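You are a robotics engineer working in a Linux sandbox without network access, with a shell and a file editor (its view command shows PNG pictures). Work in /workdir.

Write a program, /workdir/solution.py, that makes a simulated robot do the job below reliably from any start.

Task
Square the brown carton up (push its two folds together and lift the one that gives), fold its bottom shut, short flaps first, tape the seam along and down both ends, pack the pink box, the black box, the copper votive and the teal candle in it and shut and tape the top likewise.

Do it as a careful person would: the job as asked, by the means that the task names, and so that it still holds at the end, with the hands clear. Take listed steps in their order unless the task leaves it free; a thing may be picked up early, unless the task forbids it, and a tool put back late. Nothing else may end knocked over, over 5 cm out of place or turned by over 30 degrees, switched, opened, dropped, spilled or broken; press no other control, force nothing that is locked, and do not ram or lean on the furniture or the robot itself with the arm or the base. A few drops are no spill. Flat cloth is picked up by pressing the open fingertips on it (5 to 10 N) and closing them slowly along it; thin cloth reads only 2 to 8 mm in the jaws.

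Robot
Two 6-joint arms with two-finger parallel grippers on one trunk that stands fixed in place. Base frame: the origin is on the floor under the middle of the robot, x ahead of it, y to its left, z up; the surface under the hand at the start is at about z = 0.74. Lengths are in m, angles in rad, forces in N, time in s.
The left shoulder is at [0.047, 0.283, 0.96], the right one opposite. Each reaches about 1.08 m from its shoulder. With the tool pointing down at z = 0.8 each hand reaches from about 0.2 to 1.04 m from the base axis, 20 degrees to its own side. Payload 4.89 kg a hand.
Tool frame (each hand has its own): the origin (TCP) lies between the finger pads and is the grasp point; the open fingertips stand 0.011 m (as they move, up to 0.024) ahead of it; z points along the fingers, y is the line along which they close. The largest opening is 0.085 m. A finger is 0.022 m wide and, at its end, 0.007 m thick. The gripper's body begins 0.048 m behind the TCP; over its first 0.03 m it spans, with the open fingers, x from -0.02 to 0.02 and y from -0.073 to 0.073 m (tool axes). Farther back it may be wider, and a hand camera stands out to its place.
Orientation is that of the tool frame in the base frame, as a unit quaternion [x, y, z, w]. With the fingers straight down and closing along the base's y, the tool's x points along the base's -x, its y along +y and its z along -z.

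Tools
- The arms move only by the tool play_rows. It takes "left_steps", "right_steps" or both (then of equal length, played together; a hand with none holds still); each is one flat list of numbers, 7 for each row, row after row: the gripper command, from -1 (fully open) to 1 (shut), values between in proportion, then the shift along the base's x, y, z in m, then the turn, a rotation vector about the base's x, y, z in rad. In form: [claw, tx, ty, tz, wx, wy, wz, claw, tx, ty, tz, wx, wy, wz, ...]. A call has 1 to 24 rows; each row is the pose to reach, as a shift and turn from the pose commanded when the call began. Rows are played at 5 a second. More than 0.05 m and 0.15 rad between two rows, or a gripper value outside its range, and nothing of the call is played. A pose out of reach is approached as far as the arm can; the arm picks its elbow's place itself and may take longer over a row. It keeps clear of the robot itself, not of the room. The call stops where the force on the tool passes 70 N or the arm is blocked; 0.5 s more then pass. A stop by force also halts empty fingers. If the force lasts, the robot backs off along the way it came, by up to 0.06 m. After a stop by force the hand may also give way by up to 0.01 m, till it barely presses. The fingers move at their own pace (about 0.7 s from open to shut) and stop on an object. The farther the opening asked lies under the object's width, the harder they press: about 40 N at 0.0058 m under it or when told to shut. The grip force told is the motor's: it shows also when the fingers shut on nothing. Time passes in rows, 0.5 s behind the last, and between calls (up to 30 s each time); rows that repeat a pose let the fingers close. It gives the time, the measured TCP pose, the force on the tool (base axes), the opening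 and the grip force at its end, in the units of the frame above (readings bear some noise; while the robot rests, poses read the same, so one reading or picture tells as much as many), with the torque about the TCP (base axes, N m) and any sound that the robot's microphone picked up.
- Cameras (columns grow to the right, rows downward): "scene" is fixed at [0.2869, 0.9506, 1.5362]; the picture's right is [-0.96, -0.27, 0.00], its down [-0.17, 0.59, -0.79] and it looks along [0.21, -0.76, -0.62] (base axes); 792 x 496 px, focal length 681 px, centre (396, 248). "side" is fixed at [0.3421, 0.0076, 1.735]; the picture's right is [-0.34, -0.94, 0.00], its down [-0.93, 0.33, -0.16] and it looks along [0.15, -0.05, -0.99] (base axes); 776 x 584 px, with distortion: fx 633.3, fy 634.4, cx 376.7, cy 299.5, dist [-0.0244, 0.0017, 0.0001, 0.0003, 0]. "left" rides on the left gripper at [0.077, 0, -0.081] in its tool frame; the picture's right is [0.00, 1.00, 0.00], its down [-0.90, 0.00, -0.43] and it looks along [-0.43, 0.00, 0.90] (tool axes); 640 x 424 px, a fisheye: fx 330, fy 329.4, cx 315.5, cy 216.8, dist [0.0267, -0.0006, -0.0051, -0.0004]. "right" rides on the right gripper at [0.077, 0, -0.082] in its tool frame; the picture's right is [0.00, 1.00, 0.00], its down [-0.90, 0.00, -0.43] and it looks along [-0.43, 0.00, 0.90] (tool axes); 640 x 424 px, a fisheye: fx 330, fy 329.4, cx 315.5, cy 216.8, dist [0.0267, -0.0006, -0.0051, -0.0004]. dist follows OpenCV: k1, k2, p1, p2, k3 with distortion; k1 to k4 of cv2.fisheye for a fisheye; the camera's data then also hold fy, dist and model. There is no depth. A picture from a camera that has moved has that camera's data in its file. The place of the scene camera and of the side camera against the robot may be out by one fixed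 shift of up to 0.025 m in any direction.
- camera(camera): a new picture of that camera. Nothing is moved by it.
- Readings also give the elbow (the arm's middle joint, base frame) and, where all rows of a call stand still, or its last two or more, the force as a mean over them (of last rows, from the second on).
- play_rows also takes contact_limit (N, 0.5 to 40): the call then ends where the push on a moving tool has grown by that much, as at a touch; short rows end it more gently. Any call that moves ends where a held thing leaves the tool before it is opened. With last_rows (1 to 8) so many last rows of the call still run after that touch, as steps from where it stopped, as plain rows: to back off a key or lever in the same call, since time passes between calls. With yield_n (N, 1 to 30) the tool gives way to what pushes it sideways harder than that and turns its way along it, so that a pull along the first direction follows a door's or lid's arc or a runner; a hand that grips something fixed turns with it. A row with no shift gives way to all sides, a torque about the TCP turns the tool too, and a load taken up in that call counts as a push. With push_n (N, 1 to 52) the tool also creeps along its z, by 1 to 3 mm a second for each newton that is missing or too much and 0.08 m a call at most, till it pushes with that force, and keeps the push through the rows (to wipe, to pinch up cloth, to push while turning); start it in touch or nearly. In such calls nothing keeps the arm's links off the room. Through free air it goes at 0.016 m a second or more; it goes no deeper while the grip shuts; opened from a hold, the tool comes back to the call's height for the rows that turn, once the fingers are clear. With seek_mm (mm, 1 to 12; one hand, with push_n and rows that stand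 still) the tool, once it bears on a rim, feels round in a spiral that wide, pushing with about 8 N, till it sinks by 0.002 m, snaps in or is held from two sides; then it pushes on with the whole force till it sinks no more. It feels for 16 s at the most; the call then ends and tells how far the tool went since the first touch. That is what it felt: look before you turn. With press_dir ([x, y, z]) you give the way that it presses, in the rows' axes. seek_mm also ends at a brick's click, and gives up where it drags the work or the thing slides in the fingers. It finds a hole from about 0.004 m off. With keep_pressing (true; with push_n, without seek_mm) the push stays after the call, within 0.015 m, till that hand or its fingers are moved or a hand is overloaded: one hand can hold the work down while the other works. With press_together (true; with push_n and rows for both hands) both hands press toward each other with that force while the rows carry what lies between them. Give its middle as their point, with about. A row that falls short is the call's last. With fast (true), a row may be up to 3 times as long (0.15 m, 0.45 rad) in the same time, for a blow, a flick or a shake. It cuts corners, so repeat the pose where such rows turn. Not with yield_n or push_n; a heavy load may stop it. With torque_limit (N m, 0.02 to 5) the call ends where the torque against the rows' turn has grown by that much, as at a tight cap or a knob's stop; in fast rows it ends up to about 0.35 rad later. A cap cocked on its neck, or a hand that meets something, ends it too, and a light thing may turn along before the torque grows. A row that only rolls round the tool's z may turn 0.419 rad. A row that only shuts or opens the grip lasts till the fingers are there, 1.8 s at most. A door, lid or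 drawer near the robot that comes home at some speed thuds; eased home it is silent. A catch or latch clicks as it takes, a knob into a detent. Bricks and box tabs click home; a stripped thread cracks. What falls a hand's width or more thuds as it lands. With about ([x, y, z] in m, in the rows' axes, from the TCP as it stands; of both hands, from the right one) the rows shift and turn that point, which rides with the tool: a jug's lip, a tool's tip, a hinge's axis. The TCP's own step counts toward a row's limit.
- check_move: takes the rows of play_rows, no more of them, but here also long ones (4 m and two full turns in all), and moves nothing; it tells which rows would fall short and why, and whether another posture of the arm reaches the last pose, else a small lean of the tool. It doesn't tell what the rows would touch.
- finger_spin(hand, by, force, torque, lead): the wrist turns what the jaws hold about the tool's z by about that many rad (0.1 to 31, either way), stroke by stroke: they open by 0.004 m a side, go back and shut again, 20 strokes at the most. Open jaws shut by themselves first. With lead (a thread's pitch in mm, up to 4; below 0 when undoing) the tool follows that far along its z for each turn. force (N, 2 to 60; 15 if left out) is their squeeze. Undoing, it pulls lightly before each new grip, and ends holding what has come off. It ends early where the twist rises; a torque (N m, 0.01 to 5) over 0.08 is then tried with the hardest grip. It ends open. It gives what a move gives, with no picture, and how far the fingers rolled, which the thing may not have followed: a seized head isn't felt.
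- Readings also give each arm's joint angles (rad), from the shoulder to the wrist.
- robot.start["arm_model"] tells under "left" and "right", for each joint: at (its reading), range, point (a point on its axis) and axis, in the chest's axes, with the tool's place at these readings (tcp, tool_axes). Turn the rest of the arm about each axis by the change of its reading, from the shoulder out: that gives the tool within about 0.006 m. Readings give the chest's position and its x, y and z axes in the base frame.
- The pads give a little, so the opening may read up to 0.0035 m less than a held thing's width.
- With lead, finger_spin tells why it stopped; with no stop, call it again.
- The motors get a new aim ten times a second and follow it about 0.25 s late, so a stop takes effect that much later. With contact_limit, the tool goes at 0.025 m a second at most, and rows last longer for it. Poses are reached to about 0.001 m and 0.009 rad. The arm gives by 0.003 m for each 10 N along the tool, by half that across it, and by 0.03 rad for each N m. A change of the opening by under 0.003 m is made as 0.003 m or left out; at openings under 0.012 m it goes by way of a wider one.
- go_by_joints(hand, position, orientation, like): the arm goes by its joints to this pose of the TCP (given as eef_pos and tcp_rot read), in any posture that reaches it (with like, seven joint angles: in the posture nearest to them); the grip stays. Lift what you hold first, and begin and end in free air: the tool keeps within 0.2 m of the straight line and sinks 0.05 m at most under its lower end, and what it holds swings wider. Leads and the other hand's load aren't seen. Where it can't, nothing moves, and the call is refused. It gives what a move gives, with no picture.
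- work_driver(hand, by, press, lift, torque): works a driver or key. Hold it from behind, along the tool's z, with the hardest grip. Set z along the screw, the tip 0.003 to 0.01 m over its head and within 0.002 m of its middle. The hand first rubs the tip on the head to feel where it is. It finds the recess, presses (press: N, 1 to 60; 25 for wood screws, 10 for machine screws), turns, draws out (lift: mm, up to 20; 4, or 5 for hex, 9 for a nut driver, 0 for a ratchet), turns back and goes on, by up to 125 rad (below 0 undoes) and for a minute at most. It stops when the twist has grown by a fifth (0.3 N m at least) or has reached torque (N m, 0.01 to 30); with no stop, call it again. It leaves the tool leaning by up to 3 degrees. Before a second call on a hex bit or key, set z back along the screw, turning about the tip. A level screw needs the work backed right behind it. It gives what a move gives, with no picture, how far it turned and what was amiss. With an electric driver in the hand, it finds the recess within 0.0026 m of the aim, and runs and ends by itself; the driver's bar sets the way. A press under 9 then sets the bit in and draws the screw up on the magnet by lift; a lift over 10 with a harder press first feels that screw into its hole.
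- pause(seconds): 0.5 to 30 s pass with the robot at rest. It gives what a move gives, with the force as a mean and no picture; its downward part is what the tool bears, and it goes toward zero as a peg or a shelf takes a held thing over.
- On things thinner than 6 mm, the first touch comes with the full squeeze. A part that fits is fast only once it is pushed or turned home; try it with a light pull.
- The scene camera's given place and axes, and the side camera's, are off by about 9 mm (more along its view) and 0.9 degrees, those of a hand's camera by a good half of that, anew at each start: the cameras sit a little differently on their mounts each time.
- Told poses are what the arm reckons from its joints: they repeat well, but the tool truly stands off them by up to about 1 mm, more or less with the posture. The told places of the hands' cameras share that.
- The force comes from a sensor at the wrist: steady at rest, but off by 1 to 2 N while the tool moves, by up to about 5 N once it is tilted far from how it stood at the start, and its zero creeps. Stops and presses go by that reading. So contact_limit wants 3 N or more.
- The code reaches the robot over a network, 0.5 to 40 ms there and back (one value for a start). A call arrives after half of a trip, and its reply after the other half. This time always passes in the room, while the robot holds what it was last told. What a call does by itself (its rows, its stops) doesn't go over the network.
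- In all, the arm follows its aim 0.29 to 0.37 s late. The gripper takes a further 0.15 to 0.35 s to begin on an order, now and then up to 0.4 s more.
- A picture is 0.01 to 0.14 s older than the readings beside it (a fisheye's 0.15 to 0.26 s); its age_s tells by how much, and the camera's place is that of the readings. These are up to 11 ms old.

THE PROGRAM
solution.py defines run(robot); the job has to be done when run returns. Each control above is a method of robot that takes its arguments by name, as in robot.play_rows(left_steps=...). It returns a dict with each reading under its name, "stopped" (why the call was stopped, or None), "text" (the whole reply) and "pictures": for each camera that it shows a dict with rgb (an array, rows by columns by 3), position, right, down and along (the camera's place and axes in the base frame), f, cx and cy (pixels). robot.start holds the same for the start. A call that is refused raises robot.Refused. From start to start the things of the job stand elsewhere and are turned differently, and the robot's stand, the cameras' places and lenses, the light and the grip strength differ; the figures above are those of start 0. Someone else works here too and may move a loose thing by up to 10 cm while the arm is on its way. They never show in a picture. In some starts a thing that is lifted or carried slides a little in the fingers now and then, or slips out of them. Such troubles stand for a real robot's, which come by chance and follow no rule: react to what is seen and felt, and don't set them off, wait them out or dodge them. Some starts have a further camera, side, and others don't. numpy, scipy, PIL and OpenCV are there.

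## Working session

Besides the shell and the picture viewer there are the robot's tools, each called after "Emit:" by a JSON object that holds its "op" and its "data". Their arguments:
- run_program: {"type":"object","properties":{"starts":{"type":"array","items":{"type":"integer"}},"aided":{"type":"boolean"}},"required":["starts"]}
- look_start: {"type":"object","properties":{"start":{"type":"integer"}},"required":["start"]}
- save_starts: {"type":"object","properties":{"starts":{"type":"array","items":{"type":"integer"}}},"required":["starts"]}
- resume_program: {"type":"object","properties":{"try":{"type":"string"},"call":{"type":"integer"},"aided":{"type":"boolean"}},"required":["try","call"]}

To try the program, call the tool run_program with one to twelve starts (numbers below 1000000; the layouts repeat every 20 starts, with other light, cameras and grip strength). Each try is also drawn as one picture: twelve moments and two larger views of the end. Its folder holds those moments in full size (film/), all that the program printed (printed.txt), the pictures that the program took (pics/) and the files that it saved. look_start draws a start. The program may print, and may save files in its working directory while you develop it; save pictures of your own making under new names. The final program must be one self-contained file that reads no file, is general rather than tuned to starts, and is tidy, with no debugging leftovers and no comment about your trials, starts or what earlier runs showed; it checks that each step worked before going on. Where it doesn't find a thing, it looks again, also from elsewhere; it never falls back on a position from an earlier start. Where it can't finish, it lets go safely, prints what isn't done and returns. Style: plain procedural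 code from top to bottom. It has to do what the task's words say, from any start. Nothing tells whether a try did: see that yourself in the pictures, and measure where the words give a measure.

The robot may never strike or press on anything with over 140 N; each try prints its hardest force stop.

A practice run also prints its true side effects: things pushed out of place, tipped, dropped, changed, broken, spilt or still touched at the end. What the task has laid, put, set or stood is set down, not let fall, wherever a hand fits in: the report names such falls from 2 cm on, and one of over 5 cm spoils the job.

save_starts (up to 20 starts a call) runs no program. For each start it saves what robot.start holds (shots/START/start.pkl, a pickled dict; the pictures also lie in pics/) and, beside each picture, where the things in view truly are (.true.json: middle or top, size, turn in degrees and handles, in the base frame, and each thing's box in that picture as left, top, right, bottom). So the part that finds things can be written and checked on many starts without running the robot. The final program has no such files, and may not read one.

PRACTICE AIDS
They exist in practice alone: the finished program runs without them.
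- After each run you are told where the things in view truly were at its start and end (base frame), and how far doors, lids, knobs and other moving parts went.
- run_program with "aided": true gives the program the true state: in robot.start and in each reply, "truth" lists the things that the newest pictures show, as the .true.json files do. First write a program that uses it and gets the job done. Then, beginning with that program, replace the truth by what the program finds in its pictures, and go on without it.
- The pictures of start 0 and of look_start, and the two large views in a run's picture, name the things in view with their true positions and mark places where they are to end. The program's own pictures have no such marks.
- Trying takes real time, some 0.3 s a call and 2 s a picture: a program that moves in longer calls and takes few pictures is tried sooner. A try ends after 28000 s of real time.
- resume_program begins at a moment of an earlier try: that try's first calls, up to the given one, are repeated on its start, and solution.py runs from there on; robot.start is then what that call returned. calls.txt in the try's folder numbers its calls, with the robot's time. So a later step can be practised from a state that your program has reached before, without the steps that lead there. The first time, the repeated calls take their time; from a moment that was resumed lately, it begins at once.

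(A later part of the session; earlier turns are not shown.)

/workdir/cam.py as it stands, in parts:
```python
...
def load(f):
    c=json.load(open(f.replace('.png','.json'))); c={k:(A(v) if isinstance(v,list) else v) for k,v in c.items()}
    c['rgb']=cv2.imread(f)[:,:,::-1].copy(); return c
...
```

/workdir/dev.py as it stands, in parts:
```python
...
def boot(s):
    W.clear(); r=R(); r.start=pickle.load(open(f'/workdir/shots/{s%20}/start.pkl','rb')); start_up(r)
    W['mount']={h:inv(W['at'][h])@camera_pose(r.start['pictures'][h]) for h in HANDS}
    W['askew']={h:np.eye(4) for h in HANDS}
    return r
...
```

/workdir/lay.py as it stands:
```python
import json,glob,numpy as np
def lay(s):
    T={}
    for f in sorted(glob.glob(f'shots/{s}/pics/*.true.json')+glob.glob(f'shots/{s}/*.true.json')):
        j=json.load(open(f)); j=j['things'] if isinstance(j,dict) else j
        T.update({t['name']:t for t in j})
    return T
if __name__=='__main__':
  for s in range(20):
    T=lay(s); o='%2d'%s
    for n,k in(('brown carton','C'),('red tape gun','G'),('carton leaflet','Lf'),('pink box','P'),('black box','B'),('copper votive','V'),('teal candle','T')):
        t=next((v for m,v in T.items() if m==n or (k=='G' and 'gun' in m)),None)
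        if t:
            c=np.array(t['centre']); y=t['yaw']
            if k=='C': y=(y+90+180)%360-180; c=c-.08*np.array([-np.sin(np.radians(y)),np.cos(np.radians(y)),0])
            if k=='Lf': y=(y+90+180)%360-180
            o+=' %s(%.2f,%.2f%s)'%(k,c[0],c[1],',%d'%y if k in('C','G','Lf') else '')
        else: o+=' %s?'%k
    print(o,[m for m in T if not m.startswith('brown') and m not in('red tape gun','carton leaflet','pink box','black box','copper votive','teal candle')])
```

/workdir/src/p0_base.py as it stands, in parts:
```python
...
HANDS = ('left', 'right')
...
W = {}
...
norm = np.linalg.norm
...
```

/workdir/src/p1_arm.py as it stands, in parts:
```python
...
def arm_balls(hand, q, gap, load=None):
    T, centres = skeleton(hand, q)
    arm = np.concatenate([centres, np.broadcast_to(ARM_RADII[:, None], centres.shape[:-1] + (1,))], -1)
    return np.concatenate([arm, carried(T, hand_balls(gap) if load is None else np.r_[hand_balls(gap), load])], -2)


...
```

```bash
cd /workdir && cat > /tmp/a.py <<'EOF'
exec(open('/workdir/dev.py').read())
names=['up%d'%i for i in range(7)]+['el0','el1']+['fo%d'%i for i in range(7)]+['w0','w1','l0','l1','h0','h1','h2']+['b0','b1','b2','cam','cam2']+['f']*18
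for d in ['036_start0','036_start2','036_start5','036_start4','036_start6','032_start17']:
    boot(int(d.split('start')[1])); r=pickle.load(open('/workdir/runs/%s/views.pkl'%d,'rb'))[-1]['reply']
    q={h:np.delete(r[h+'_joint angles'],2) for h in HANDS}; b={h:arm_balls(h,q[h],r[h+'_opening']) for h in HANDS}
    def near(a,c,oa=0,oc=0):
        D=norm(a[:,None,:3]-c[None,:,:3],axis=-1)-a[:,None,3]-c[None,:,3]; k=np.argsort(D,axis=None)[:2]
        return ' '.join('%s-%s %.0f'%(names[i+oa],names[j+oc],D[i,j]*1000) for i,j in zip(*np.unravel_index(k,D.shape)))
    print(d,'pair',near(b['left'],b['right']))
    for h in HANDS:
        g={n:(b[h][:,:3]@W['blocks'][n][:,:3].T+W['blocks'][n][:,3]).max(-1)-b[h][:,3] for n in ('mast','bench')}
        print('   ',h,q[h],'own',near(b[h][:5],b[h][16:],0,16),'|',near(b[h][9:15],b[h][20:],9,20),*['%s %s %.0f'%(n,names[x.argmin()],x.min()*1000) for n,x in g.items()], 'base',(norm(b[h][9:,:2]-W['base'][h][:2],axis=1)+(b[h][9:,2]>1.08)-b[h][9:,3]).min().round(3))
EOF
python3 /tmp/a.py
```

```text
036_start0 pair up5-cam 35 up4-cam 49
    left [ 0.204  0.819  0.492  0.733  1.358 -1.269] own up4-f 368 up4-f 368 | fo5-h0 104 fo5-h1 105 mast up3 159 bench up0 92 base 0.654
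    right [0.918 0.058 1.892 2.34  1.915 2.171] own up4-l0 252 up3-l0 261 | fo5-h0 105 fo5-h1 108 mast l0 155 bench up0 92 base 0.549
036_start2 pair up5-cam 17 up4-cam 25
    left [ 0.166  0.452  0.801  0.803  1.466 -1.452] own up4-f 344 up4-f 346 | fo5-h1 105 fo5-h0 107 mast up5 164 bench up0 92 base 1.195
    right [1.115 0.098 1.695 2.194 2.04  2.527] own up4-l0 279 up3-l0 300 | fo5-h1 107 fo5-h0 110 mast l0 94 bench up0 92 base 1.052
036_start5 pair up3-cam -10 up4-cam 10
    left [ 0.145  0.691  0.834  0.803  1.426 -1.3  ] own up4-f 342 up4-f 343 | fo5-h1 105 fo5-h0 106 mast up3 170 bench up0 92 base 0.581
    right [1.108 0.248 1.716 2.112 1.862 2.438] own up4-l0 275 up3-l0 296 | fo5-h0 109 fo5-h1 111 mast l0 116 bench up0 92 base 0.559
036_start4 pair h2-f 104 f-f 109
    left [1.215 0.178 2.445 2.67  2.405 1.337] own up2-l0 131 up1-l0 135 | fo5-h2 89 fo5-h1 91 mast l1 18 bench f 59 base 0.224
    right [ 0.801 -0.105  2.779  3.62   1.911  0.164] own up0-l0 19 up1-l0 27 | fo5-h0 66 fo5-h1 72 mast h1 100 bench up0 92 base 0.088
036_start6 pair f-cam 191 f-cam 192
    left [ 0.565 -0.052  2.786  3.766  0.913  2.513] own up0-l0 18 up1-l0 27 | fo5-h0 46 fo4-h0 51 mast h1 131 bench up0 92 base 0.067
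    right [0.553 0.606 1.456 1.744 1.44  0.387] own up4-l0 310 up4-w1 337 | fo5-h0 109 fo5-h1 120 mast up4 124 bench up0 92 base 0.574
032_start17 pair f-cam 212 f-cam 212
    left [-0.682 -0.892  2.477  1.216  0.766  0.408] own up0-f 67 up0-f 76 | fo5-h0 102 fo5-h1 126 mast up6 -2 bench up0 92 base 0.221
    right [0.572 0.836 0.834 1.339 1.482 0.257] own up4-l0 378 up4-cam 401 | fo5-h0 112 fo5-h1 115 mast up3 125 bench up0 92 base 0.678
```

View /workdir/runs/036_start1/film.png

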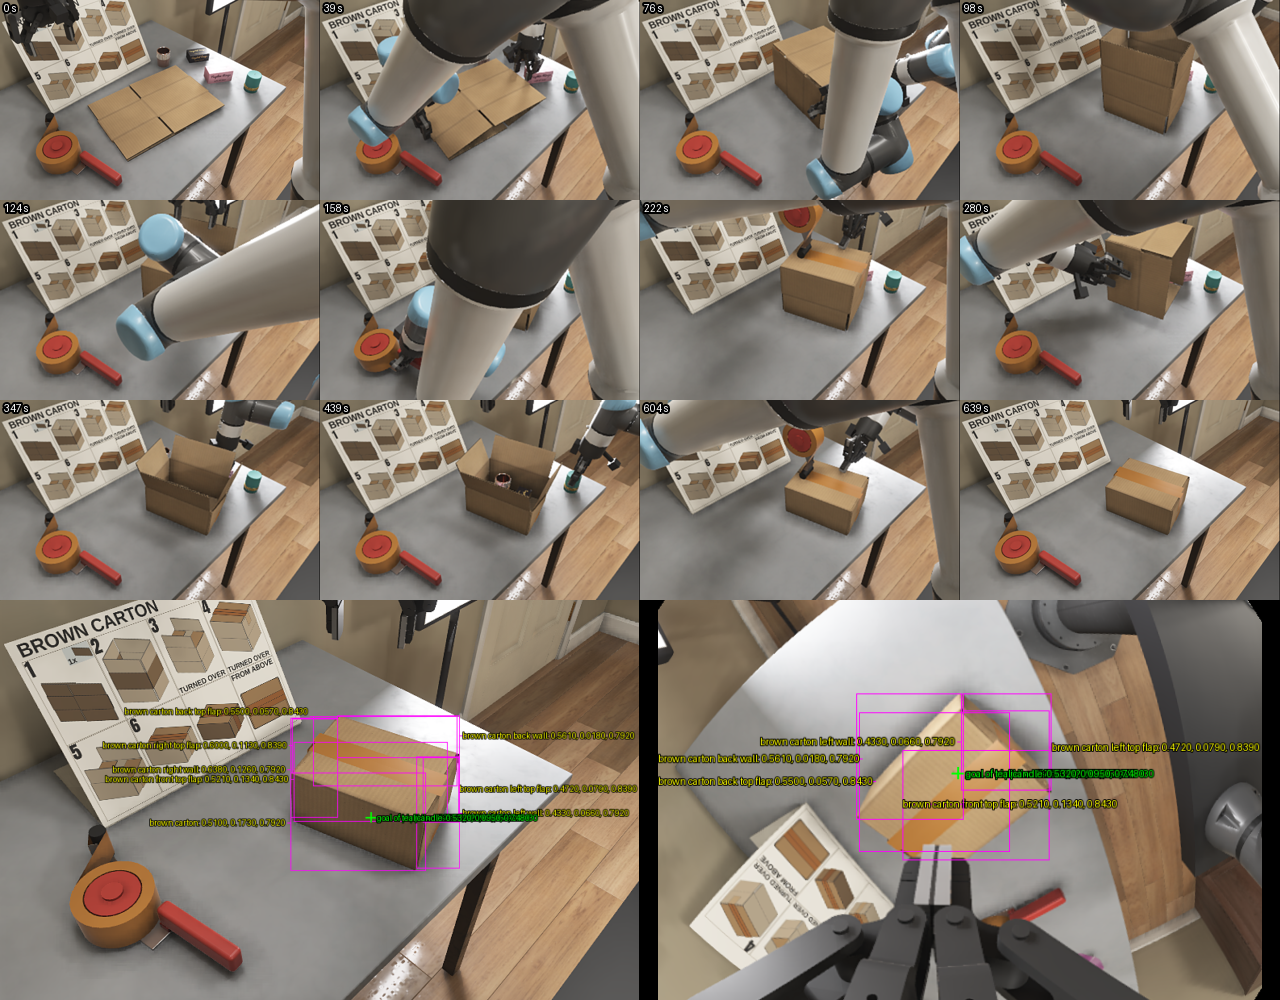

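```bash
cd /workdir && wc -l src/*.py && cat src/p0_base.py src/p1_arm.py
```

```text
  190 src/p0_base.py
  193 src/p1_arm.py
  110 src/p2_see.py
  241 src/p3_fit.py
  159 src/p4_moves.py
  182 src/p5_find.py
  165 src/p6_plan.py
  450 src/p7_job.py
   13 src/p9_run.py
   77 src/x_dev.py
 1780 total
"""Set up a flat carton, tape its bottom, pack four goods in it and tape its top, with two arms."""
import itertools

import cv2
import numpy as np
from scipy.ndimage import uniform_filter
from scipy.optimize import least_squares
from scipy.spatial import ConvexHull
from scipy.spatial.transform import Rotation

X, Y, Z = np.eye(3)
HANDS = ('left', 'right')
SIDE = {'left': 1, 'right': -1}
WIDE = 0.085
TABLE = 0.74

# What the program knows: the last readings, what it has commanded, and where things are.
W = {}


class Stuck(Exception):
    """A step did not work and cannot be made good."""


# ---------------------------------------------------------------- poses

inv = np.linalg.inv
norm = np.linalg.norm


def vec(*values):
    return np.array(values[0] if len(values) == 1 else values, float)


def unit(v):
    return vec(v) / np.maximum(norm(v, axis=-1, keepdims=True), 1e-12)


def sin(degrees):
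    return np.sin(np.radians(degrees))


def cos(degrees):
    return np.cos(np.radians(degrees))


def pose(place, axes=np.eye(3)):
    T = np.eye(4)
    T[:3, :3], T[:3, 3] = axes, place
    return T


def shift(*way):
    return pose(vec(*way))


def up(height):
    return shift(0, 0, height)


def turn(axis, degrees, point=(0, 0, 0)):
    R = Rotation.from_rotvec(unit(axis) * np.radians(degrees)).as_matrix()
    return pose(vec(point) - R @ vec(point), R)


def flat_pose(x, y, yaw):
    """A frame on the table top."""
    return shift(x, y, TABLE) @ turn(Z, yaw)


def heading(T):
    return np.degrees(np.arctan2(T[1, 0], T[0, 0]))


def wrap(degrees, period=360):
    return (degrees + period / 2) % period - period / 2


def apply(T, points):
    return vec(points) @ T[:3, :3].T + T[:3, 3]


def tool(place, z, x):
    z = unit(z)
    x = unit(x - z * (x @ z))
    return pose(place, np.c_[x, np.cross(z, x), z])


def tip_ahead(opening):
    """How far the fingertips stand ahead of the TCP."""
    return np.sqrt(0.057 ** 2 - (opening / 2 - 0.005) ** 2) - 0.0325


def tip(place, z, x, opening=0.0):
    """The tool pose that has the middle between the fingertips at this place."""
    return tool(vec(place) - unit(z) * tip_ahead(opening), z, x)


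def lean(degrees, toward):
    """The way the fingers point when the hand leans over from the vertical."""
    return -Z * cos(degrees) - unit(toward) * sin(degrees)


def between(T0, T1):
    return T1[:3, 3] - T0[:3, 3], Rotation.from_matrix(T1[:3, :3] @ T0[:3, :3].T).as_rotvec()


def blend(T0, T1, share):
    way, spin = between(T0, T1)
    return pose(T0[:3, 3] + share * way, Rotation.from_rotvec(share * spin).as_matrix() @ T0[:3, :3])


# ---------------------------------------------------------------- talking to the robot

def note(reply, settle=()):
    """Keep the readings; for the hands in settle, further moves count from where they truly are."""
    if 'left_eef_pos' in reply:
        W['reply'] = {key: value for key, value in reply.items() if key != 'pictures'}
        for hand in HANDS:
            W['at'][hand] = pose(reply[hand + '_eef_pos'], Rotation.from_quat(reply[hand + '_tcp_rot']).as_matrix())
            if hand in settle:
                W['aim'][hand] = W['at'][hand]


def force(hand):
    return vec(W['reply'][hand + '_contact_force'])


def opening(hand):
    return W['reply'][hand + '_opening']


def gripping(hand):
    return W['reply'][hand + '_finger_force'] > 3 and opening(hand) > 0.0008


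def heard(sound):
    return ' '.join(W['heard']).count(sound)


def play(rows, **options):
    """Play one pose a row for each hand given. Returns why the robot stopped, or None."""
    total = len(next(iter(rows.values())))
    done = 0
    while done < total:
        count = int(np.ceil((total - done) / np.ceil((total - done) / 24)))
        steps = {}
        for hand, poses in rows.items():
            claw = float(np.clip(1 - 2 * W['grip'][hand] / WIDE, -1, 1))
            steps[hand + '_steps'] = [float(value) for T in poses[done:done + count]
                                      for value in (claw, *np.concatenate(between(W['aim'][hand], T)))]
        reply = W['robot'].play_rows(**steps, **options)
        done += count
        W['aim'].update({hand: poses[done - 1] for hand, poses in rows.items()})
        stop = reply['stopped'] or ('out of reach' if 'hand out of reach' in reply['text'] else None)
        note(reply, HANDS if reply['stopped'] and 'held thing' not in stop else rows if stop else ())
        W['heard'] += [line for line in reply['text'].split('\n') if line.startswith('heard')]
        if stop and 'held thing left' in stop and all(gripping(hand) for hand in W['load'] if hand in stop.split(':')[0]):
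            row = done - count + int(stop.split()[3]) - 1
            return move(**{hand: poses[row:] for hand, poses in rows.items()}, step=0.049, **options)
        if stop:
            return stop
    return None


def move(left=None, right=None, step=0.04, hold=0, **options):
    """Go straight from pose to pose, both hands in step. Returns why the robot stopped, or None."""
    paths = {hand: [path] if np.ndim(path) == 2 else list(path)
             for hand, path in zip(HANDS, (left, right)) if path is not None}
    length = max(map(len, paths.values()))
    paths = {hand: [W['aim'][hand]] + path + path[-1:] * (length - len(path)) for hand, path in paths.items()}
    rows = {hand: [] for hand in paths}
    for i in range(length):
        legs = [between(path[i], path[i + 1]) for path in paths.values()]
        count = int(max(max(norm(way) / step, norm(spin) / 0.145) for way, spin in legs) - 1e-6) + 1
        for hand, path in paths.items():
            rows[hand] += [blend(path[i], path[i + 1], (k + 1) / count) for k in range(count)]
    return play({hand: poses + poses[-1:] * hold for hand, poses in rows.items()}, **options)


def must(stop, doing):
    if stop:
        raise Stuck('%s: %s' % (doing, stop))


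def grip(hold=3, **openings):
    W['grip'].update(openings)
    return move(**{hand: W['aim'][hand] for hand in openings}, hold=hold)


# ---------------------------------------------------------------- the arms and the room they need

UPPER_ARM, FOREARM, WRIST_OFFSET, WRIST_LINK, HAND_LENGTH = 0.425, 0.392, 0.134, 0.1, 0.242


def skeleton(hand, q):
    """The tool poses, and balls round the arm's links, for joint angles q[..., 6]."""
    side, base = SIDE[hand], W['base'][hand]
    pan, shoulder, elbow, wrist, swivel, roll = np.moveaxis(q, -1, 0)[..., None]
    out = np.cos(pan) * X - side * np.sin(pan) * Y
    inward = -np.sin(pan) * X - side * np.cos(pan) * Y
    upper, fore, back = (np.sin(a) * out + np.cos(a) * Z for a in (shoulder, shoulder + elbow, shoulder + elbow - wrist))
    link = side * np.cross(back, inward)
    z = np.cos(swivel) * inward - np.sin(swivel) * back
    x = side * np.sin(roll) * np.cross(z, link) - np.cos(roll) * link
    p_elbow = base + UPPER_ARM * upper
    p_wrist = p_elbow + FOREARM * fore
    p_link = p_wrist + WRIST_OFFSET * inward
    p_hand = p_link + WRIST_LINK * link
    T = np.zeros(q.shape[:-1] + (4, 4))
    T[..., :3, :], T[..., 3, 3] = np.stack([x, np.cross(z, x), z, p_hand + HAND_LENGTH * z], -1), 1
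    balls = [base + 0.138 * inward + k * UPPER_ARM * upper for k in np.linspace(0, 1, 7)]
    balls += [p_elbow + 0.07 * inward, p_elbow + 0.01 * inward]
    balls += [p_elbow + 0.007 * inward + k * FOREARM * fore for k in np.linspace(1 / 7, 1, 7)]
    balls += [p_wrist - 0.02 * inward, p_wrist + 0.06 * inward, p_link - 0.02 * link, p_link + 0.04 * link]
    balls += [p_hand + k * z for k in (-0.02, 0.03, 0.08)]
    return T, np.stack(balls, -2)


ARM_RADII = vec([0.068] + [0.056] * 5 + [0.068, 0.062, 0.06] + [0.044] * 7 + [0.046] * 4 + [0.046, 0.043, 0.043])


def solve_joints(hand, T):
    """Joint angles for tool poses T[..., 4, 4], with the elbow up; nan where the arm is too short."""
    side = SIDE[hand]
    x, z = T[..., :3, 0], T[..., :3, 2]
    d = T[..., :3, 3] - HAND_LENGTH * z - W['base'][hand]
    with np.errstate(invalid='ignore'):
        radius = np.sqrt(d[..., 0] ** 2 + d[..., 1] ** 2 - WRIST_OFFSET ** 2)
        pan = -side * np.arctan2(d[..., 1], d[..., 0]) - np.arctan2(WRIST_OFFSET, radius)
        out = np.cos(pan)[..., None] * X - side * np.sin(pan)[..., None] * Y
        inward = -np.sin(pan)[..., None] * X - side * np.cos(pan)[..., None] * Y
        swivel = np.arccos(np.sum(z * inward, -1))
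        pitch = np.arctan2(-np.sum(z * out, -1), -z[..., 2])
        link = np.cos(pitch)[..., None] * out - np.sin(pitch)[..., None] * Z
        a, b = radius - WRIST_LINK * np.cos(pitch), d[..., 2] + WRIST_LINK * np.sin(pitch)
        elbow = np.arccos((a * a + b * b - UPPER_ARM ** 2 - FOREARM ** 2) / (2 * UPPER_ARM * FOREARM))
    shoulder = np.arctan2(a, b) - np.arctan2(FOREARM * np.sin(elbow), UPPER_ARM + FOREARM * np.cos(elbow))
    roll = np.arctan2(side * np.sum(x * np.cross(z, link), -1), -np.sum(x * link, -1))
    return np.stack([pan, shoulder, elbow, shoulder + elbow - pitch, swivel, roll], -1)


def hand_balls(gap):
    """Balls (x, y, z, radius) round the gripper and its camera, in the tool frame."""
    end, half = tip_ahead(gap), gap / 2
    finger = [(x, half + 0.0035, end - 0.004, 0.005) for x in (-0.007, 0.007)]
    finger += [(x, half + 0.007, end - 0.018, 0.009) for x in (-0.004, 0.004)]
    joint, knuckle = vec(0, half + 0.019, end - 0.059, 0.014), vec(0, 0.049 + min(gap / 7, 0.008), -0.07 - 0.28 * gap, 0.014)
    finger += [(0, half + 0.007, end - 0.036, 0.013), (0, half / 2 + 0.012, -0.055, 0.02), joint, (joint + knuckle) / 2, knuckle]
    body = [(0, 0, -0.085, 0.034), (0, 0, -0.12, 0.04), (-0.032, 0, -0.105, 0.027), (0.075, 0, -0.097, 0.027), (0.045, 0, -0.108, 0.024)]
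    return vec(body + finger + [(x, -y, z, r) for x, y, z, r in finger])


def block(T, size):
    """An obstacle, as the six planes of a box that stands on the origin of frame T."""
    normals = np.r_[T[:3, :3].T, -T[:3, :3].T]
    reach = vec(size[0] / 2, size[1] / 2, size[2], size[0] / 2, size[1] / 2, 0)
    return np.c_[normals, -normals @ T[:3, 3] - reach]


def ball_gap(balls, obstacles):
    """How far balls[..., n, 4] stay from the nearest obstacle."""
    gap = np.full(balls.shape[:-2], np.inf)
    for planes in obstacles:
        outside = (balls[..., :3] @ planes[:, :3].T + planes[:, 3]).max(-1)
        gap = np.minimum(gap, (outside - balls[..., 3]).min(-1))
    return gap


def pair_gap(a, b):
    squares = (np.sum(a[..., :3] ** 2, -1)[..., :, None] + np.sum(b[..., :3] ** 2, -1)[..., None, :]
               - 2 * a[..., :3] @ np.swapaxes(b[..., :3], -1, -2))
    return (np.sqrt(np.abs(squares)) - a[..., :, None, 3] - b[..., None, :, 3]).min((-1, -2))


def carried(T, balls):
    """Balls that ride with the poses T[..., 4, 4]."""
    centres = balls[:, :3] @ np.swapaxes(T[..., :3, :3], -1, -2) + T[..., None, :3, 3]
    return np.concatenate([centres, np.broadcast_to(balls[:, 3:], centres.shape[:-1] + (1,))], -1)


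def arm_balls(hand, q, gap, load=None):
    T, centres = skeleton(hand, q)
    arm = np.concatenate([centres, np.broadcast_to(ARM_RADII[:, None], centres.shape[:-1] + (1,))], -1)
    return np.concatenate([arm, carried(T, hand_balls(gap) if load is None else np.r_[hand_balls(gap), load])], -2)


def arm_room(hand, q, balls, obstacles):
    """The least room that an arm has to obstacles, to itself and (as a length) to its joints' limits."""
    low, high = W['limits'][hand]
    slack = np.minimum(q - low, high - q).min(-1) * 0.3
    own = np.minimum(pair_gap(balls[..., :5, :], balls[..., 18:, :]), pair_gap(balls[..., 9:17, :], balls[..., 23:, :])) + 0.015
    table = (balls[..., 2] - balls[..., 3]).min(-1) - TABLE + 0.025
    return np.nan_to_num(np.min([slack, own, table, ball_gap(balls, obstacles)], 0), nan=-1)


def room(q, obstacles, gaps, loads=None, only=None):
    """The least room that the arms (or only one of them) have at joint angles q[hand][..., 6]."""
    balls = {hand: arm_balls(hand, q[hand], gaps[hand], (loads or {}).get(hand)) for hand in q}
    least = [arm_room(hand, q[hand], balls[hand], obstacles) for hand in q if only in (None, hand)]
    if len(q) == 2:
        least.append(np.nan_to_num(pair_gap(balls['left'][..., 6:, :], balls['right'][..., 6:, :]), nan=-1))
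    return np.min(np.broadcast_arrays(*least), 0)


def obstacles(*but):
    return [planes for name, planes in W['blocks'].items() if name not in but]


def joint_route(start, goal, blocks, gaps, moving):
    """Corner points (12 angles each) of a short way between two postures that keeps clear of everything."""
    only = None if moving.all() else HANDS[int(moving[6])]

    def judge(corners):
        share = np.linspace(0, 1, 15)[:, None]
        q = (corners[:, :-1, None] * (1 - share) + corners[:, 1:, None] * share).reshape(len(corners), -1, 12)
        free = room({'left': q[..., :6], 'right': q[..., 6:]}, blocks, gaps, W['load'], only)
        near = np.minimum(free[:, :1] + 0.05 * np.abs(q - start).max(-1), free[:, -1:] + 0.05 * np.abs(q - goal).max(-1))
        lack = np.maximum(np.minimum(0.04, near - 0.003) - free, 0).max(1)
        return np.abs(np.diff(corners, axis=1)).max(-1).sum(-1) + 150 * lack, lack

    best = np.linspace(start, goal, 4)
    cost, lack = (value[0] for value in judge(best[None]))
    dice = np.random.default_rng(0)
    spread = moving * np.tile([0.3, 0.25, 0.25, 0.35, 0.35, 0.4], 2)
    for attempt in range(16):
        if lack < (0.002 if attempt < 4 else 0.012):
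            break
        corners = np.repeat(best[None], 60, 0)
        if attempt % 4 == 0:
            share = np.repeat(np.sort(dice.choice([0, 0.3, 0.7, 1], (60, 2, 2)), 1), 6, 2)
            corners[:, 1:3] = start + share * (goal - start)
            corners[:, 1:3, [1, 7]] -= moving[[1, 7]] * dice.uniform(0, 0.4, (60, 1, 2))
        corners[:, 1:3] += dice.normal(size=(60, 2, 12)) * spread * dice.uniform(0, 1, (60, 1, 1)) ** 2
        costs, lacks = judge(corners)
        if costs.min() < cost:
            best, cost, lack = corners[costs.argmin()], costs.min(), lacks[costs.argmin()]
    if lack > 0.028:
        raise Stuck('no free way for the arms')
    return best


def travel(left=None, right=None, but=(), **openings):
    """Take the hands through free air to these poses, round whatever stands in the way."""
    goals = {hand: T for hand, T in zip(HANDS, (left, right)) if T is not None}
    gaps = {hand: max(opening(hand), openings.get(hand + '_gap', 0)) for hand in HANDS}
    W['grip'].update({key[:-4]: value for key, value in openings.items()})
    for _ in range(3):
        start = np.concatenate([solve_joints(hand, W['aim'][hand]) for hand in HANDS])
        goal = np.concatenate([solve_joints(hand, goals.get(hand, W['aim'][hand])) for hand in HANDS])
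        if np.isnan(goal + start).any():
            raise Stuck('a pose is out of reach')
        corners = joint_route(start, goal, obstacles(*but), gaps, np.repeat([hand in goals for hand in HANDS], 6))
        fine = np.concatenate([np.linspace(a, b, 80) for a, b in zip(corners, corners[1:])])
        poses = {hand: skeleton(hand, fine[:, 6 * i:6 * i + 6])[0] for i, hand in enumerate(HANDS) if hand in goals}
        effort = [np.abs(np.diff(fine, axis=0)).max(1) / 0.16]
        for T in poses.values():
            effort.append(norm(np.diff(T[:, :3, 3], axis=0), axis=1) / 0.042)
            effort.append(norm(np.diff(T[:, :3, :3], axis=0), axis=(1, 2)) / np.sqrt(2) / 0.125)
        spent = np.r_[0, np.cumsum(np.max(effort, 0))]
        picks = np.searchsorted(spent, np.linspace(0, spent[-1], int(spent[-1]) + 2)[1:-1])
        stop = move(**{hand: [*T[picks], goals[hand]] for hand, T in poses.items()}, step=0.049, hold=2)
        if not stop:
            note(W['reply'], goals)
            return
    must(stop, 'on the way')


def start_up(robot):
    W.update(robot=robot, at={}, aim={}, grip={}, load={}, heard=[], base={}, limits={}, mount={}, askew={}, things={})
    note(robot.start, HANDS)
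    for hand in HANDS:
        model = robot.start['arm_model'][hand]
        W['grip'][hand] = opening(hand)
        W['base'][hand] = vec(robot.start['chest position']) + model['point'][0]
        W['mount'][hand] = inv(W['at'][hand]) @ camera_pose(robot.start['pictures'][hand])
        W['askew'][hand] = np.eye(4)
        W['limits'][hand] = np.delete(model['range'], 2, 0).T
        W['limits'][hand][:, 4] = np.radians([15, 165])
        W['limits'][hand][0, 2] = np.radians(15)
    W['blocks'] = {'bench': block(up(0.7), (0.35, 1.3, 0.1)), 'mast': block(shift(-0.06, 0, 0.7), (0.076, 0.076, 1.2))}
```

```bash
cd /workdir && cat src/p4_moves.py src/p6_plan.py
```

```text
# ---------------------------------------------------------------- the hands' paths, in the carton's own frame
# x runs along the seam, y to the left and z up from the table. A path is a list of (left, right) tool poses.

ROLLER = vec(0.1415, -0.0505, 0)
GUN_LEAN, GUN_SAG = 25, 41
GUN_BALLS = vec([(0.1415, -0.0505, z, 0.016) for z in (-0.015, 0.015)] + [(0.1, -0.03, 0, 0.03), (0.038, 0.009, 0, 0.06)]
                + [(x, -0.018, 0, 0.017) for x in (-0.145, -0.12, -0.095)])
GUN_BALLS[:, 2] += 0.029
SPOTS = {'pink box': (0.036, 0.029, 0.028, 4), 'black box': (-0.036, -0.031, 0.025, 4),
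         'copper votive': (0.038, -0.048, 0.026, 10), 'teal candle': (-0.038, 0.046, 0.024, 10)}


def touching(point, normal, z, x, gap=0.0):
    """The pose in which the shut fingertips, or with a gap the one on the normal's side, touch a face at this point."""
    axes = tool(point, z, x)[:3, :3]
    thick = 0.0035 if gap else 0.007
    return tip(point + normal * (0.011 * abs(normal @ axes[:, 0]) + thick * abs(normal @ axes[:, 1])), z, x, gap)


def on_flap(out, hinge, bend, radius, face=1):
    """A point on the outer (or inner) face of the flap on that side, and the face's normal."""
    half, height = (LONG, hinge - 0.0035) if out[0] else (SHORT, hinge)
    normal = face * (out * cos(bend) + Z * sin(bend))
    return out * (half - radius * sin(bend)) + Z * (height + radius * cos(bend)) + 0.0018 * normal, normal


def slide_pair(height):
    """Both hands, shut, over the flat carton's walls."""
    return [tip((0, side * 0.1, height), lean(10, side * Y), -X) for side in (1, -1)]


def at_fold(side, y, z, tilt):
    return tool((0, y, z), lean(tilt, side * Y), Y) @ shift(side * 0.011, 0, -tip_ahead(0.05))


def squaring_pair(angle, squeeze):
    """Both hands at the flat carton's folds when its short walls stand at this angle, pushed together by so much."""
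    left = vec(0.185 - 0.16 * (1 - cos(min(angle, 90))), 0.0033)
    foot = left - (0.21, 0)
    right = foot + 0.16 * vec(-cos(angle), sin(angle))
    inward = squeeze * unit(left - right)
    sink = np.interp(angle, (30, 45), (0, 0.015))
    right += sink * (vec(sin(6), -1) if angle < 84 else vec(cos(angle), -sin(angle)))
    return [at_fold(1, left[0] - inward[0], left[1], np.interp(angle, (45, 100), (6, 30))), at_fold(-1, *(right + inward), 6)]


def pinch_pair(slant, back=0.0):
    """Both hands on the short bottom flaps of the sleeve, or so far short of them."""
    return [tool((side * LONG, 0, 0.2435), (0, cos(slant), -sin(slant)), Z) @ up(-back) for side in (1, -1)]


def carry_frames(start, end, middle, height):
    """Frames that lift the carton, turn it about its middle with that at this height, and set it down."""
    first, last = start @ shift(middle), end @ shift(middle)
    high = [up(TABLE + height - T[2, 3]) @ T for T in (first, last)]
    return [T @ shift(-vec(middle)) for T in [first] + [blend(*high, k) for k in np.linspace(0, 1, 9)] + [last]]


def upend_frames(lying, standing):
    return carry_frames(lying @ LYING, standing, (0, 0, 0.1315), 0.185)


def short_flaps_path(hinge, splay):
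    """Both hands, shut, fold the short flaps against each other."""
    path = [[shift(0, 0.03, 0) @ touching(*on_flap(side * X, hinge, bend, radius), lean(tilt, side * X), Y) for side, tilt in ((1, 42), (-1, 30))]
            for bend, radius in ((0, 0.061), (12, 0.061), (25, 0.061), (40, 0.061), (58, 0.056), (76, 0.049), (90, 0.042))]
    outside = [shift(side * (0.012 + FLAP * sin(splay)), 0, 0) @ T for side, T in zip((1, -1), path[0])]
    return [[up(0.05) @ T for T in outside], outside] + path


def straddle_path(hinge):
    """The open right hand folds the near flap again and comes down on both short flaps."""
    return [shift(0.046, -0.018, 0) @ touching(*on_flap(-X, hinge, bend, 0.061), lean(7, -Y), Y, WIDE) for bend in (15, 30, 45, 60, 75, 94)]


def left_flap_path(hinge, splay):
    path = [shift(-0.045, 0, 0) @ touching(*on_flap(Y, hinge, bend, radius), lean(45, Y), Y)
            for bend, radius in ((0, 0.065), (15, 0.065), (30, 0.065), (45, 0.063), (60, 0.058), (75, 0.052), (90, 0.046))]
    outside = shift(0, 0.012 + FLAP * sin(splay), -0.005) @ path[0]
    return [shift(0, 0.01, 0.045) @ outside, outside] + path


def right_flap_path(hinge, splay):
    """The half-open right hand folds the right flap and comes down on both long flaps."""
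    path = [shift(0.06, 0.0335, 0) @ touching(*on_flap(-Y, hinge, bend, 0.0485), lean(20, X), -X, 0.06) for bend in range(0, 91, 15)]
    outside = shift(0, -0.012 - FLAP * sin(splay), 0) @ path[0]
    return [up(0.06) @ outside, outside] + path


def side_hold(hinge):
    return tip((-0.02, -0.062, hinge), lean(42, (-0.35, -1, 0)), vec(-1, 0.35, 0))


def gun_grip(slant):
    """The left hand on the gun's handle, in the frame of the gun as it lies."""
    return tool((-0.052, -0.018, 0.029), lean(slant, -X), -X)


def taping_pose(hinge, x, z, pitch):
    """The left hand when the gun's roller is at x and so far over the hinges, with the gun pitched head forward."""
    axes = np.c_[(sin(pitch), 0, -cos(pitch)), (-cos(pitch), 0, -sin(pitch)), Y]
    return pose(vec(x, 0, hinge + z) - axes @ (ROLLER + 0.029 * Z), axes) @ gun_grip(GUN_LEAN)


def truing_pose(hinge, gap):
    """The left hand when the side of the gun's head is at this distance from the carton's left wall."""
    return shift(0, SHORT + 0.031 + gap, 0) @ taping_pose(hinge, 0.01, -0.03, -5)


def gun_load(*slants):
    return np.concatenate([carried(inv(gun_grip(slant)), GUN_BALLS) for slant in slants])


def squeeze_pair(frame, point, gap, spread):
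    """Both hands' fingertips at this distance from the long walls, either side of a point of the carton."""
    middle = apply(frame, point)
    return [tip(middle + side * (SHORT + 0.0018 + gap) * Y, (0.707 * cos(spread), -side * sin(spread), -0.707 * cos(spread)),
                side * Y * (1 if spread < 40 else -1), 0.06) @ shift(0.011 if spread < 40 else -0.011, 0, 0) for side in (1, -1)]


# The taped carton's frame as it stands bottom up, lies on its end and stands upright, and where it is squeezed.
TUMBLES = [np.eye(4), shift(-0.093, 0, 0.1088) @ turn(Y, 90), shift(0, 0, 0.186) @ turn(Y, 180)]
SQUEEZED = [(0, 0, 0.13), (0, 0, 0.12)]


def tumble_path(k, start, end, spread, gap):
    """Both hands' poses through the k-th quarter turn, from carton frame start to end, and the carton's frames."""
    frames = carry_frames(start @ TUMBLES[k], end @ TUMBLES[k + 1], (0, 0, 0.093), 0.165)
    grips = [inv(TUMBLES[k]) @ T for T in squeeze_pair(TUMBLES[k], SQUEEZED[k], gap, spread)]
    return [[frame @ T for T in grips] for frame in frames], frames


def splay_path(out):
    """Both hands, shut, bend two opposite top flaps outward."""
    aside = np.cross(Z, out) * (0.02 if out[0] else -0.03)
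    path = [[shift(side * aside) @ touching(*on_flap(side * out, UPRIGHT, bend, 0.066, -1), lean(12, side * out), side * out)
             for side in (1, -1)] for bend in (0, -12, -24, -36, -48)]
    inside = [shift(-side * 0.012 * out) @ T for side, T in zip((1, -1), path[0])]
    return [[up(0.045) @ T for T in inside], inside] + path


def good_grip(name):
    """The right hand on a good, in the good's frame; it leans toward its camera, which is on the good's +x side."""
    _, _, width, height = GOODS[name]
    return tip((0, 0, height - SPOTS[name][2]), lean(SPOTS[name][3], X), X, width)


def packed_pose(name):
    x, y = SPOTS[name][:2]
    return shift(x, y, 0.0075) @ turn(Z, -90 * np.sign(y))


def box_balls(x, y, z0, z1):
    """Small balls over the faces of a box."""
    cells = vec(list(itertools.product(range(5), range(4), range(5))))
    cells = cells[((cells == 0) | (cells == (4, 3, 4))).any(1)]
    return np.c_[cells / (4, 3, 4) * (2 * x, 2 * y, z1 - z0) + (-x, -y, z0), np.full(len(cells), 0.004)]


# ---------------------------------------------------------------- choosing where to work

def leg(left=None, right=None, gaps=(0, 0), load=None):
    """A stretch of work to be checked for room: each hand's poses and opening, and what the left hand carries."""
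    poses = {hand: np.reshape(T, (-1, 4, 4)) for hand, T in zip(HANDS, (left, right)) if T is not None}
    return poses, dict(zip(HANDS, gaps)), {'left': load}


def least_room(frames, legs, blocks, least=None):
    """For each frame, the least room that the arms have on these legs; frames with none are not followed up."""
    least = np.full(len(frames), 0.04) if least is None else least.copy()
    for poses, gaps, loads in legs:
        alive = np.flatnonzero(least > 0)
        for part in np.array_split(alive, len(alive) // 400 + 1) if len(alive) else ():
            q = {hand: solve_joints(hand, frames[part, None] @ T) for hand, T in poses.items()}
            free = room(q, blocks, gaps, loads).min(1)
            for angles in q.values():
                free[(np.abs(np.diff(angles, axis=1)) > 2.6).any((1, 2))] = -1
            least[part] = np.minimum(least[part], free)
    return least


def low_balls(legs, bulk):
    """Those balls, of the hands on these legs and of the carton's bulk, that come low enough to meet a good."""
    balls = np.concatenate([bulk] + [carried(T, hand_balls(gaps[hand])).reshape(-1, 4) for poses, gaps, _ in legs for hand, T in poses.items()])
    return balls[balls[:, 2] - balls[:, 3] < 0.085]


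def goods_near(balls, margin):
    """For each good, whether it stands within this margin of balls[..., n, 4]."""
    return np.stack([ball_gap(balls, [W['blocks'][name]]) < margin for name in GOODS], -1)


def table_room(frames, x, y):
    """How far a rectangle of these half sizes stays inside the table's front and right edges."""
    corners = carried(inv(W['things']['table']) @ frames, np.c_[rectangle(-x, x, -y, y, 0), np.zeros(4)])
    return corners[..., :2].min((-1, -2))


def closing_legs(hinge, splay):
    short, straddle = short_flaps_path(hinge, splay), straddle_path(hinge)
    left, right = left_flap_path(hinge, splay), right_flap_path(hinge, splay)
    return [leg(*zip(short[1], short[-1])), leg(short[-1][0], [straddle[0], straddle[-1]], (0, WIDE)),
            leg([left[1], left[-1]], straddle[-1], (0, WIDE)), leg(left[-1], [right[1], right[-1]], (0, 0.06))]


def taping_legs(hinge):
    first = [taping_pose(hinge, *at) for at in ((-0.14, -0.047, 15), (-0.045, 0.012, -3))]
    second = [taping_pose(hinge, *at) for at in ((-0.04, 0.012, -5), (0.09, 0.012, -52), (0.125, -0.052, -52), (0.14, -0.04, -35))]
    return [leg(second, side_hold(hinge), (0.022, 0), gun_load(GUN_LEAN)),
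            leg(first, right_flap_path(hinge, 0)[-1], (0.022, 0.06), gun_load(GUN_LEAN)),
            leg([truing_pose(hinge, gap) for gap in (0.07, 0)], right_flap_path(hinge, 0)[-1], (0.022, 0.06), gun_load(GUN_LEAN))]


def tumble_legs(spread):
    base = up(TABLE)
    return [leg(*zip(*[[inv(base) @ T for T in pair] for pair in tumble_path(k, base, base, spread, 0.012)[0][::5]]), gaps=(0.06, 0.06))
            for k in (1, 0)]


def packing_legs():
    splays = [leg(*zip(*splay_path(out)[1::5])) for out in (X, Y)]
    return splays + [leg(right=[up(h) @ packed_pose(name) @ good_grip(name) for h in (0, 0.2)], gaps=(0, 0.055)) for name in GOODS]


def choose_station():
    """Where to fold, tape and pack the carton, the way to squeeze it there, and the low balls of that work."""
    places = grid(0.54, 0.08, 0.2, 0.2, 0.02)
    frames = vec([pose(place) @ turn(Z, yaw) for place in places for yaw in range(-8, 49, 8)])
    fixed = obstacles('carton', *GOODS)
    bulk = np.r_[box_balls(0.125, 0.1, 0.01, 0.26), box_balls(0.145, 0.12, 0.15, 0.19), box_balls(0.145, 0.09, 0.02, 0.2)]
    least = np.minimum(table_room(frames, 0.115, 0.09), ball_gap(carried(frames, bulk), fixed)).clip(max=0.02)
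    least = least_room(frames, taping_legs(UPRIGHT) + taping_legs(BOTTOM_UP), obstacles('carton', 'gun', *GOODS), least)
    legs = closing_legs(UPRIGHT, 25) + closing_legs(BOTTOM_UP, 0) + packing_legs()
    least = least_room(frames, legs, fixed, least)
    options = []
    for spread in (45, 32):
        free = least_room(frames, tumble_legs(spread), fixed, least)
        around = uniform_filter(free.clip(0).reshape(21, 21, -1), 3, mode='constant').ravel()
        balls = low_balls(tumble_legs(spread) + taping_legs(BOTTOM_UP), bulk)
        for i in np.flatnonzero(free > 0):
            placed = carried(frames[i], balls)
            options.append((free[i] + around[i] - 0.006 * goods_near(placed, 0.012).sum(), frames[i], spread, placed))
    if not options:
        raise Stuck('no place to work at')
    return max(options, key=lambda option: option[0])[1:]


def upend_room(lying, station, slant, blocks):
    """The least room while the sleeve is taken from where it lies to the station, and the low balls of that."""
    frames = upend_frames(lying, station)
    pairs = [[frames[0] @ T for T in pinch_pair(slant, 0.07)]] + [[frame @ T for T in pinch_pair(slant)] for frame in frames[:2] + frames[3::2] + frames[-1:]]
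    legs = [leg(*zip(*pairs, [station @ T for T in pinch_pair(slant, 0.06)]), gaps=(0.03, 0.03))]
    bulk = carried(vec(frames), box_balls(0.11, 0.085, 0.002, 0.26))
    free = min(least_room(np.eye(4)[None], legs, blocks)[0], ball_gap(bulk[1:], blocks).min())
    lowered = [({hand: up(-TABLE) @ T for hand, T in poses.items()}, gaps, loads) for poses, gaps, loads in legs]
    return free, low_balls(lowered, bulk[1:].reshape(-1, 4) - (0, 0, TABLE, 0)) + (0, 0, TABLE, 0)


SLANTS = (45, 55, 65)
SQUARED = shift(0, -0.073, 0)


def choose_opening_place(flat, station, taken):
    """Where to square the flat carton up, as near as may be to where it lies, and the goods that are then in the way."""
    frames = vec([pose(place) @ turn(Z, heading(flat) + spin) for place in grid(*flat[:2, 3], 0.16, 0.14, 0.02) for spin in range(-32, 33, 8)])
    way, spin = norm(frames[:, :2, 3] - flat[:2, 3], axis=1), np.tile(np.abs(range(-32, 33, 8)), len(frames) // 9)
    slid = way + spin > 1e-6
    fixed = obstacles('carton', *GOODS)
    sheet = np.c_[np.concatenate([np.linspace(a, b, 14) for face in [rectangle(-0.131, 0.131, -0.185, 0.185, 0.006)]
                                  for a, b in zip(face, np.roll(face, -1, 0))]), np.zeros(56)]
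    arcs = [squaring_pair(2, -0.006)] + [squaring_pair(angle, 0) for angle in (14, 45, 100)]
    legs = [leg(*zip(*arcs), gaps=(0.05, 0.05)), leg(right=[squaring_pair(angle, 0)[1] for angle in (70, 125, 155)], gaps=(0, 0.05))]
    least = np.where(slid, ball_gap(carried(frames, sheet), fixed) - 0.006, 1)
    least = least_room(frames, legs, fixed, np.minimum(least, table_room(frames, 0.07, 0.19)).clip(max=0.02))
    least[slid] = least_room(frames, [leg(*slide_pair(0.01))], fixed, least)[slid] - 0.006
    alive = np.flatnonzero(least > 0.002)
    near = goods_near(carried(frames[alive], low_balls(legs, sheet[:0])), 0.004)
    near[slid[alive]] |= goods_near(carried(frames[alive][slid[alive]], low_balls(legs, sheet)), 0.008)
    for share in (0.25, 0.5, 0.75):
        passing = vec([blend(flat, T, share) for T in frames[alive]]).reshape(-1, 4, 4)
        near |= goods_near(carried(passing, sheet), 0.0) & slid[alive, None]
    costs = slid[alive] + 8 * way[alive] + 0.02 * spin[alive] + 1.5 * (near & ~taken).sum(1) + 60 * (0.012 - least[alive]).clip(0)
    options = []
    for k in np.argsort(costs):
        if options and costs[k] > min(option[0] for option in options):
            break
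        frame = frames[alive[k]]
        free, balls = max((upend_room(frame @ SQUARED, station, slant, fixed) for slant in SLANTS), key=lambda found: found[0])
        if free > 0.004 and ball_gap(carried(blend(flat, frame, 0.5), sheet), fixed) > -0.002:
            more = goods_near(balls, 0.008) & ~near[k]
            options.append((costs[k] + 1.5 * (more & ~taken).sum() + 100 * max(0.015 - free, 0), frame, near[k] | more,
                            np.r_[balls, carried(frame, low_balls(legs, sheet)), carried(blend(flat, frame, 0.5), sheet)]))
    if not options:
        raise Stuck('no place to square the carton up at')
    return min(options, key=lambda option: option[0])[1:]


def choose_grasp(name):
    """The good's frame, turned the way that it is best gripped, and the fingers' room there."""
    _, length, width, _ = GOODS[name]
    frames = vec([W['things'][name] @ turn(Z, spin) for spin in range(0, 360, 180 if length else 15)])
    legs = [leg(right=[up(height) @ good_grip(name) for height in (0, 0.03, 0.08, 0.2)], gaps=(0, width + 0.016))]
    free = least_room(frames, legs, obstacles(name))
    twist = np.abs(solve_joints('right', frames @ good_grip(name))[:, 5])
    best = np.argmax(np.minimum(free, 0.015) - 0.001 * np.nan_to_num(twist, nan=9))
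    return frames[best], free[best]


def choose_parking(name, frame):
    """A spot for a good that is out of the way of all the work."""
    places = table_places(0.02)
    local = apply(inv(W['things']['table']), places)
    apart = (norm(places[:, None, :2] - W['work'][:, :2], axis=-1) - W['work'][:, 3]).min(1) - 0.06
    others = ball_gap(np.c_[places + 0.01 * Z, np.full(len(places), 0.055)][:, None], obstacles(name))
    least = np.min([apart, others, local[:, :2].min(1) - 0.035, 0.56 - local[:, 0]], 0).clip(max=0.03)
    frames = vec([pose(place) @ turn(Z, heading(frame) + spin) for place in places for spin in (0, -45, 45, -90, 90)])
    legs = [leg(right=[up(height) @ good_grip(name) for height in (0, 0.2)], gaps=(0, GOODS[name][2] + 0.016))]
    carton = block(W['station'], (0.3, 0.25, 0.19))
    least = least_room(frames, legs, obstacles(name) + [carton], np.repeat(least, 5))
    if least.max() <= 0:
        raise Stuck('no place to put the %s aside' % name)
    return frames[np.argmax(np.where(least > 0, least - 0.04 * norm(frames[:, :3, 3] - frame[:3, 3], axis=1), -1))]
```

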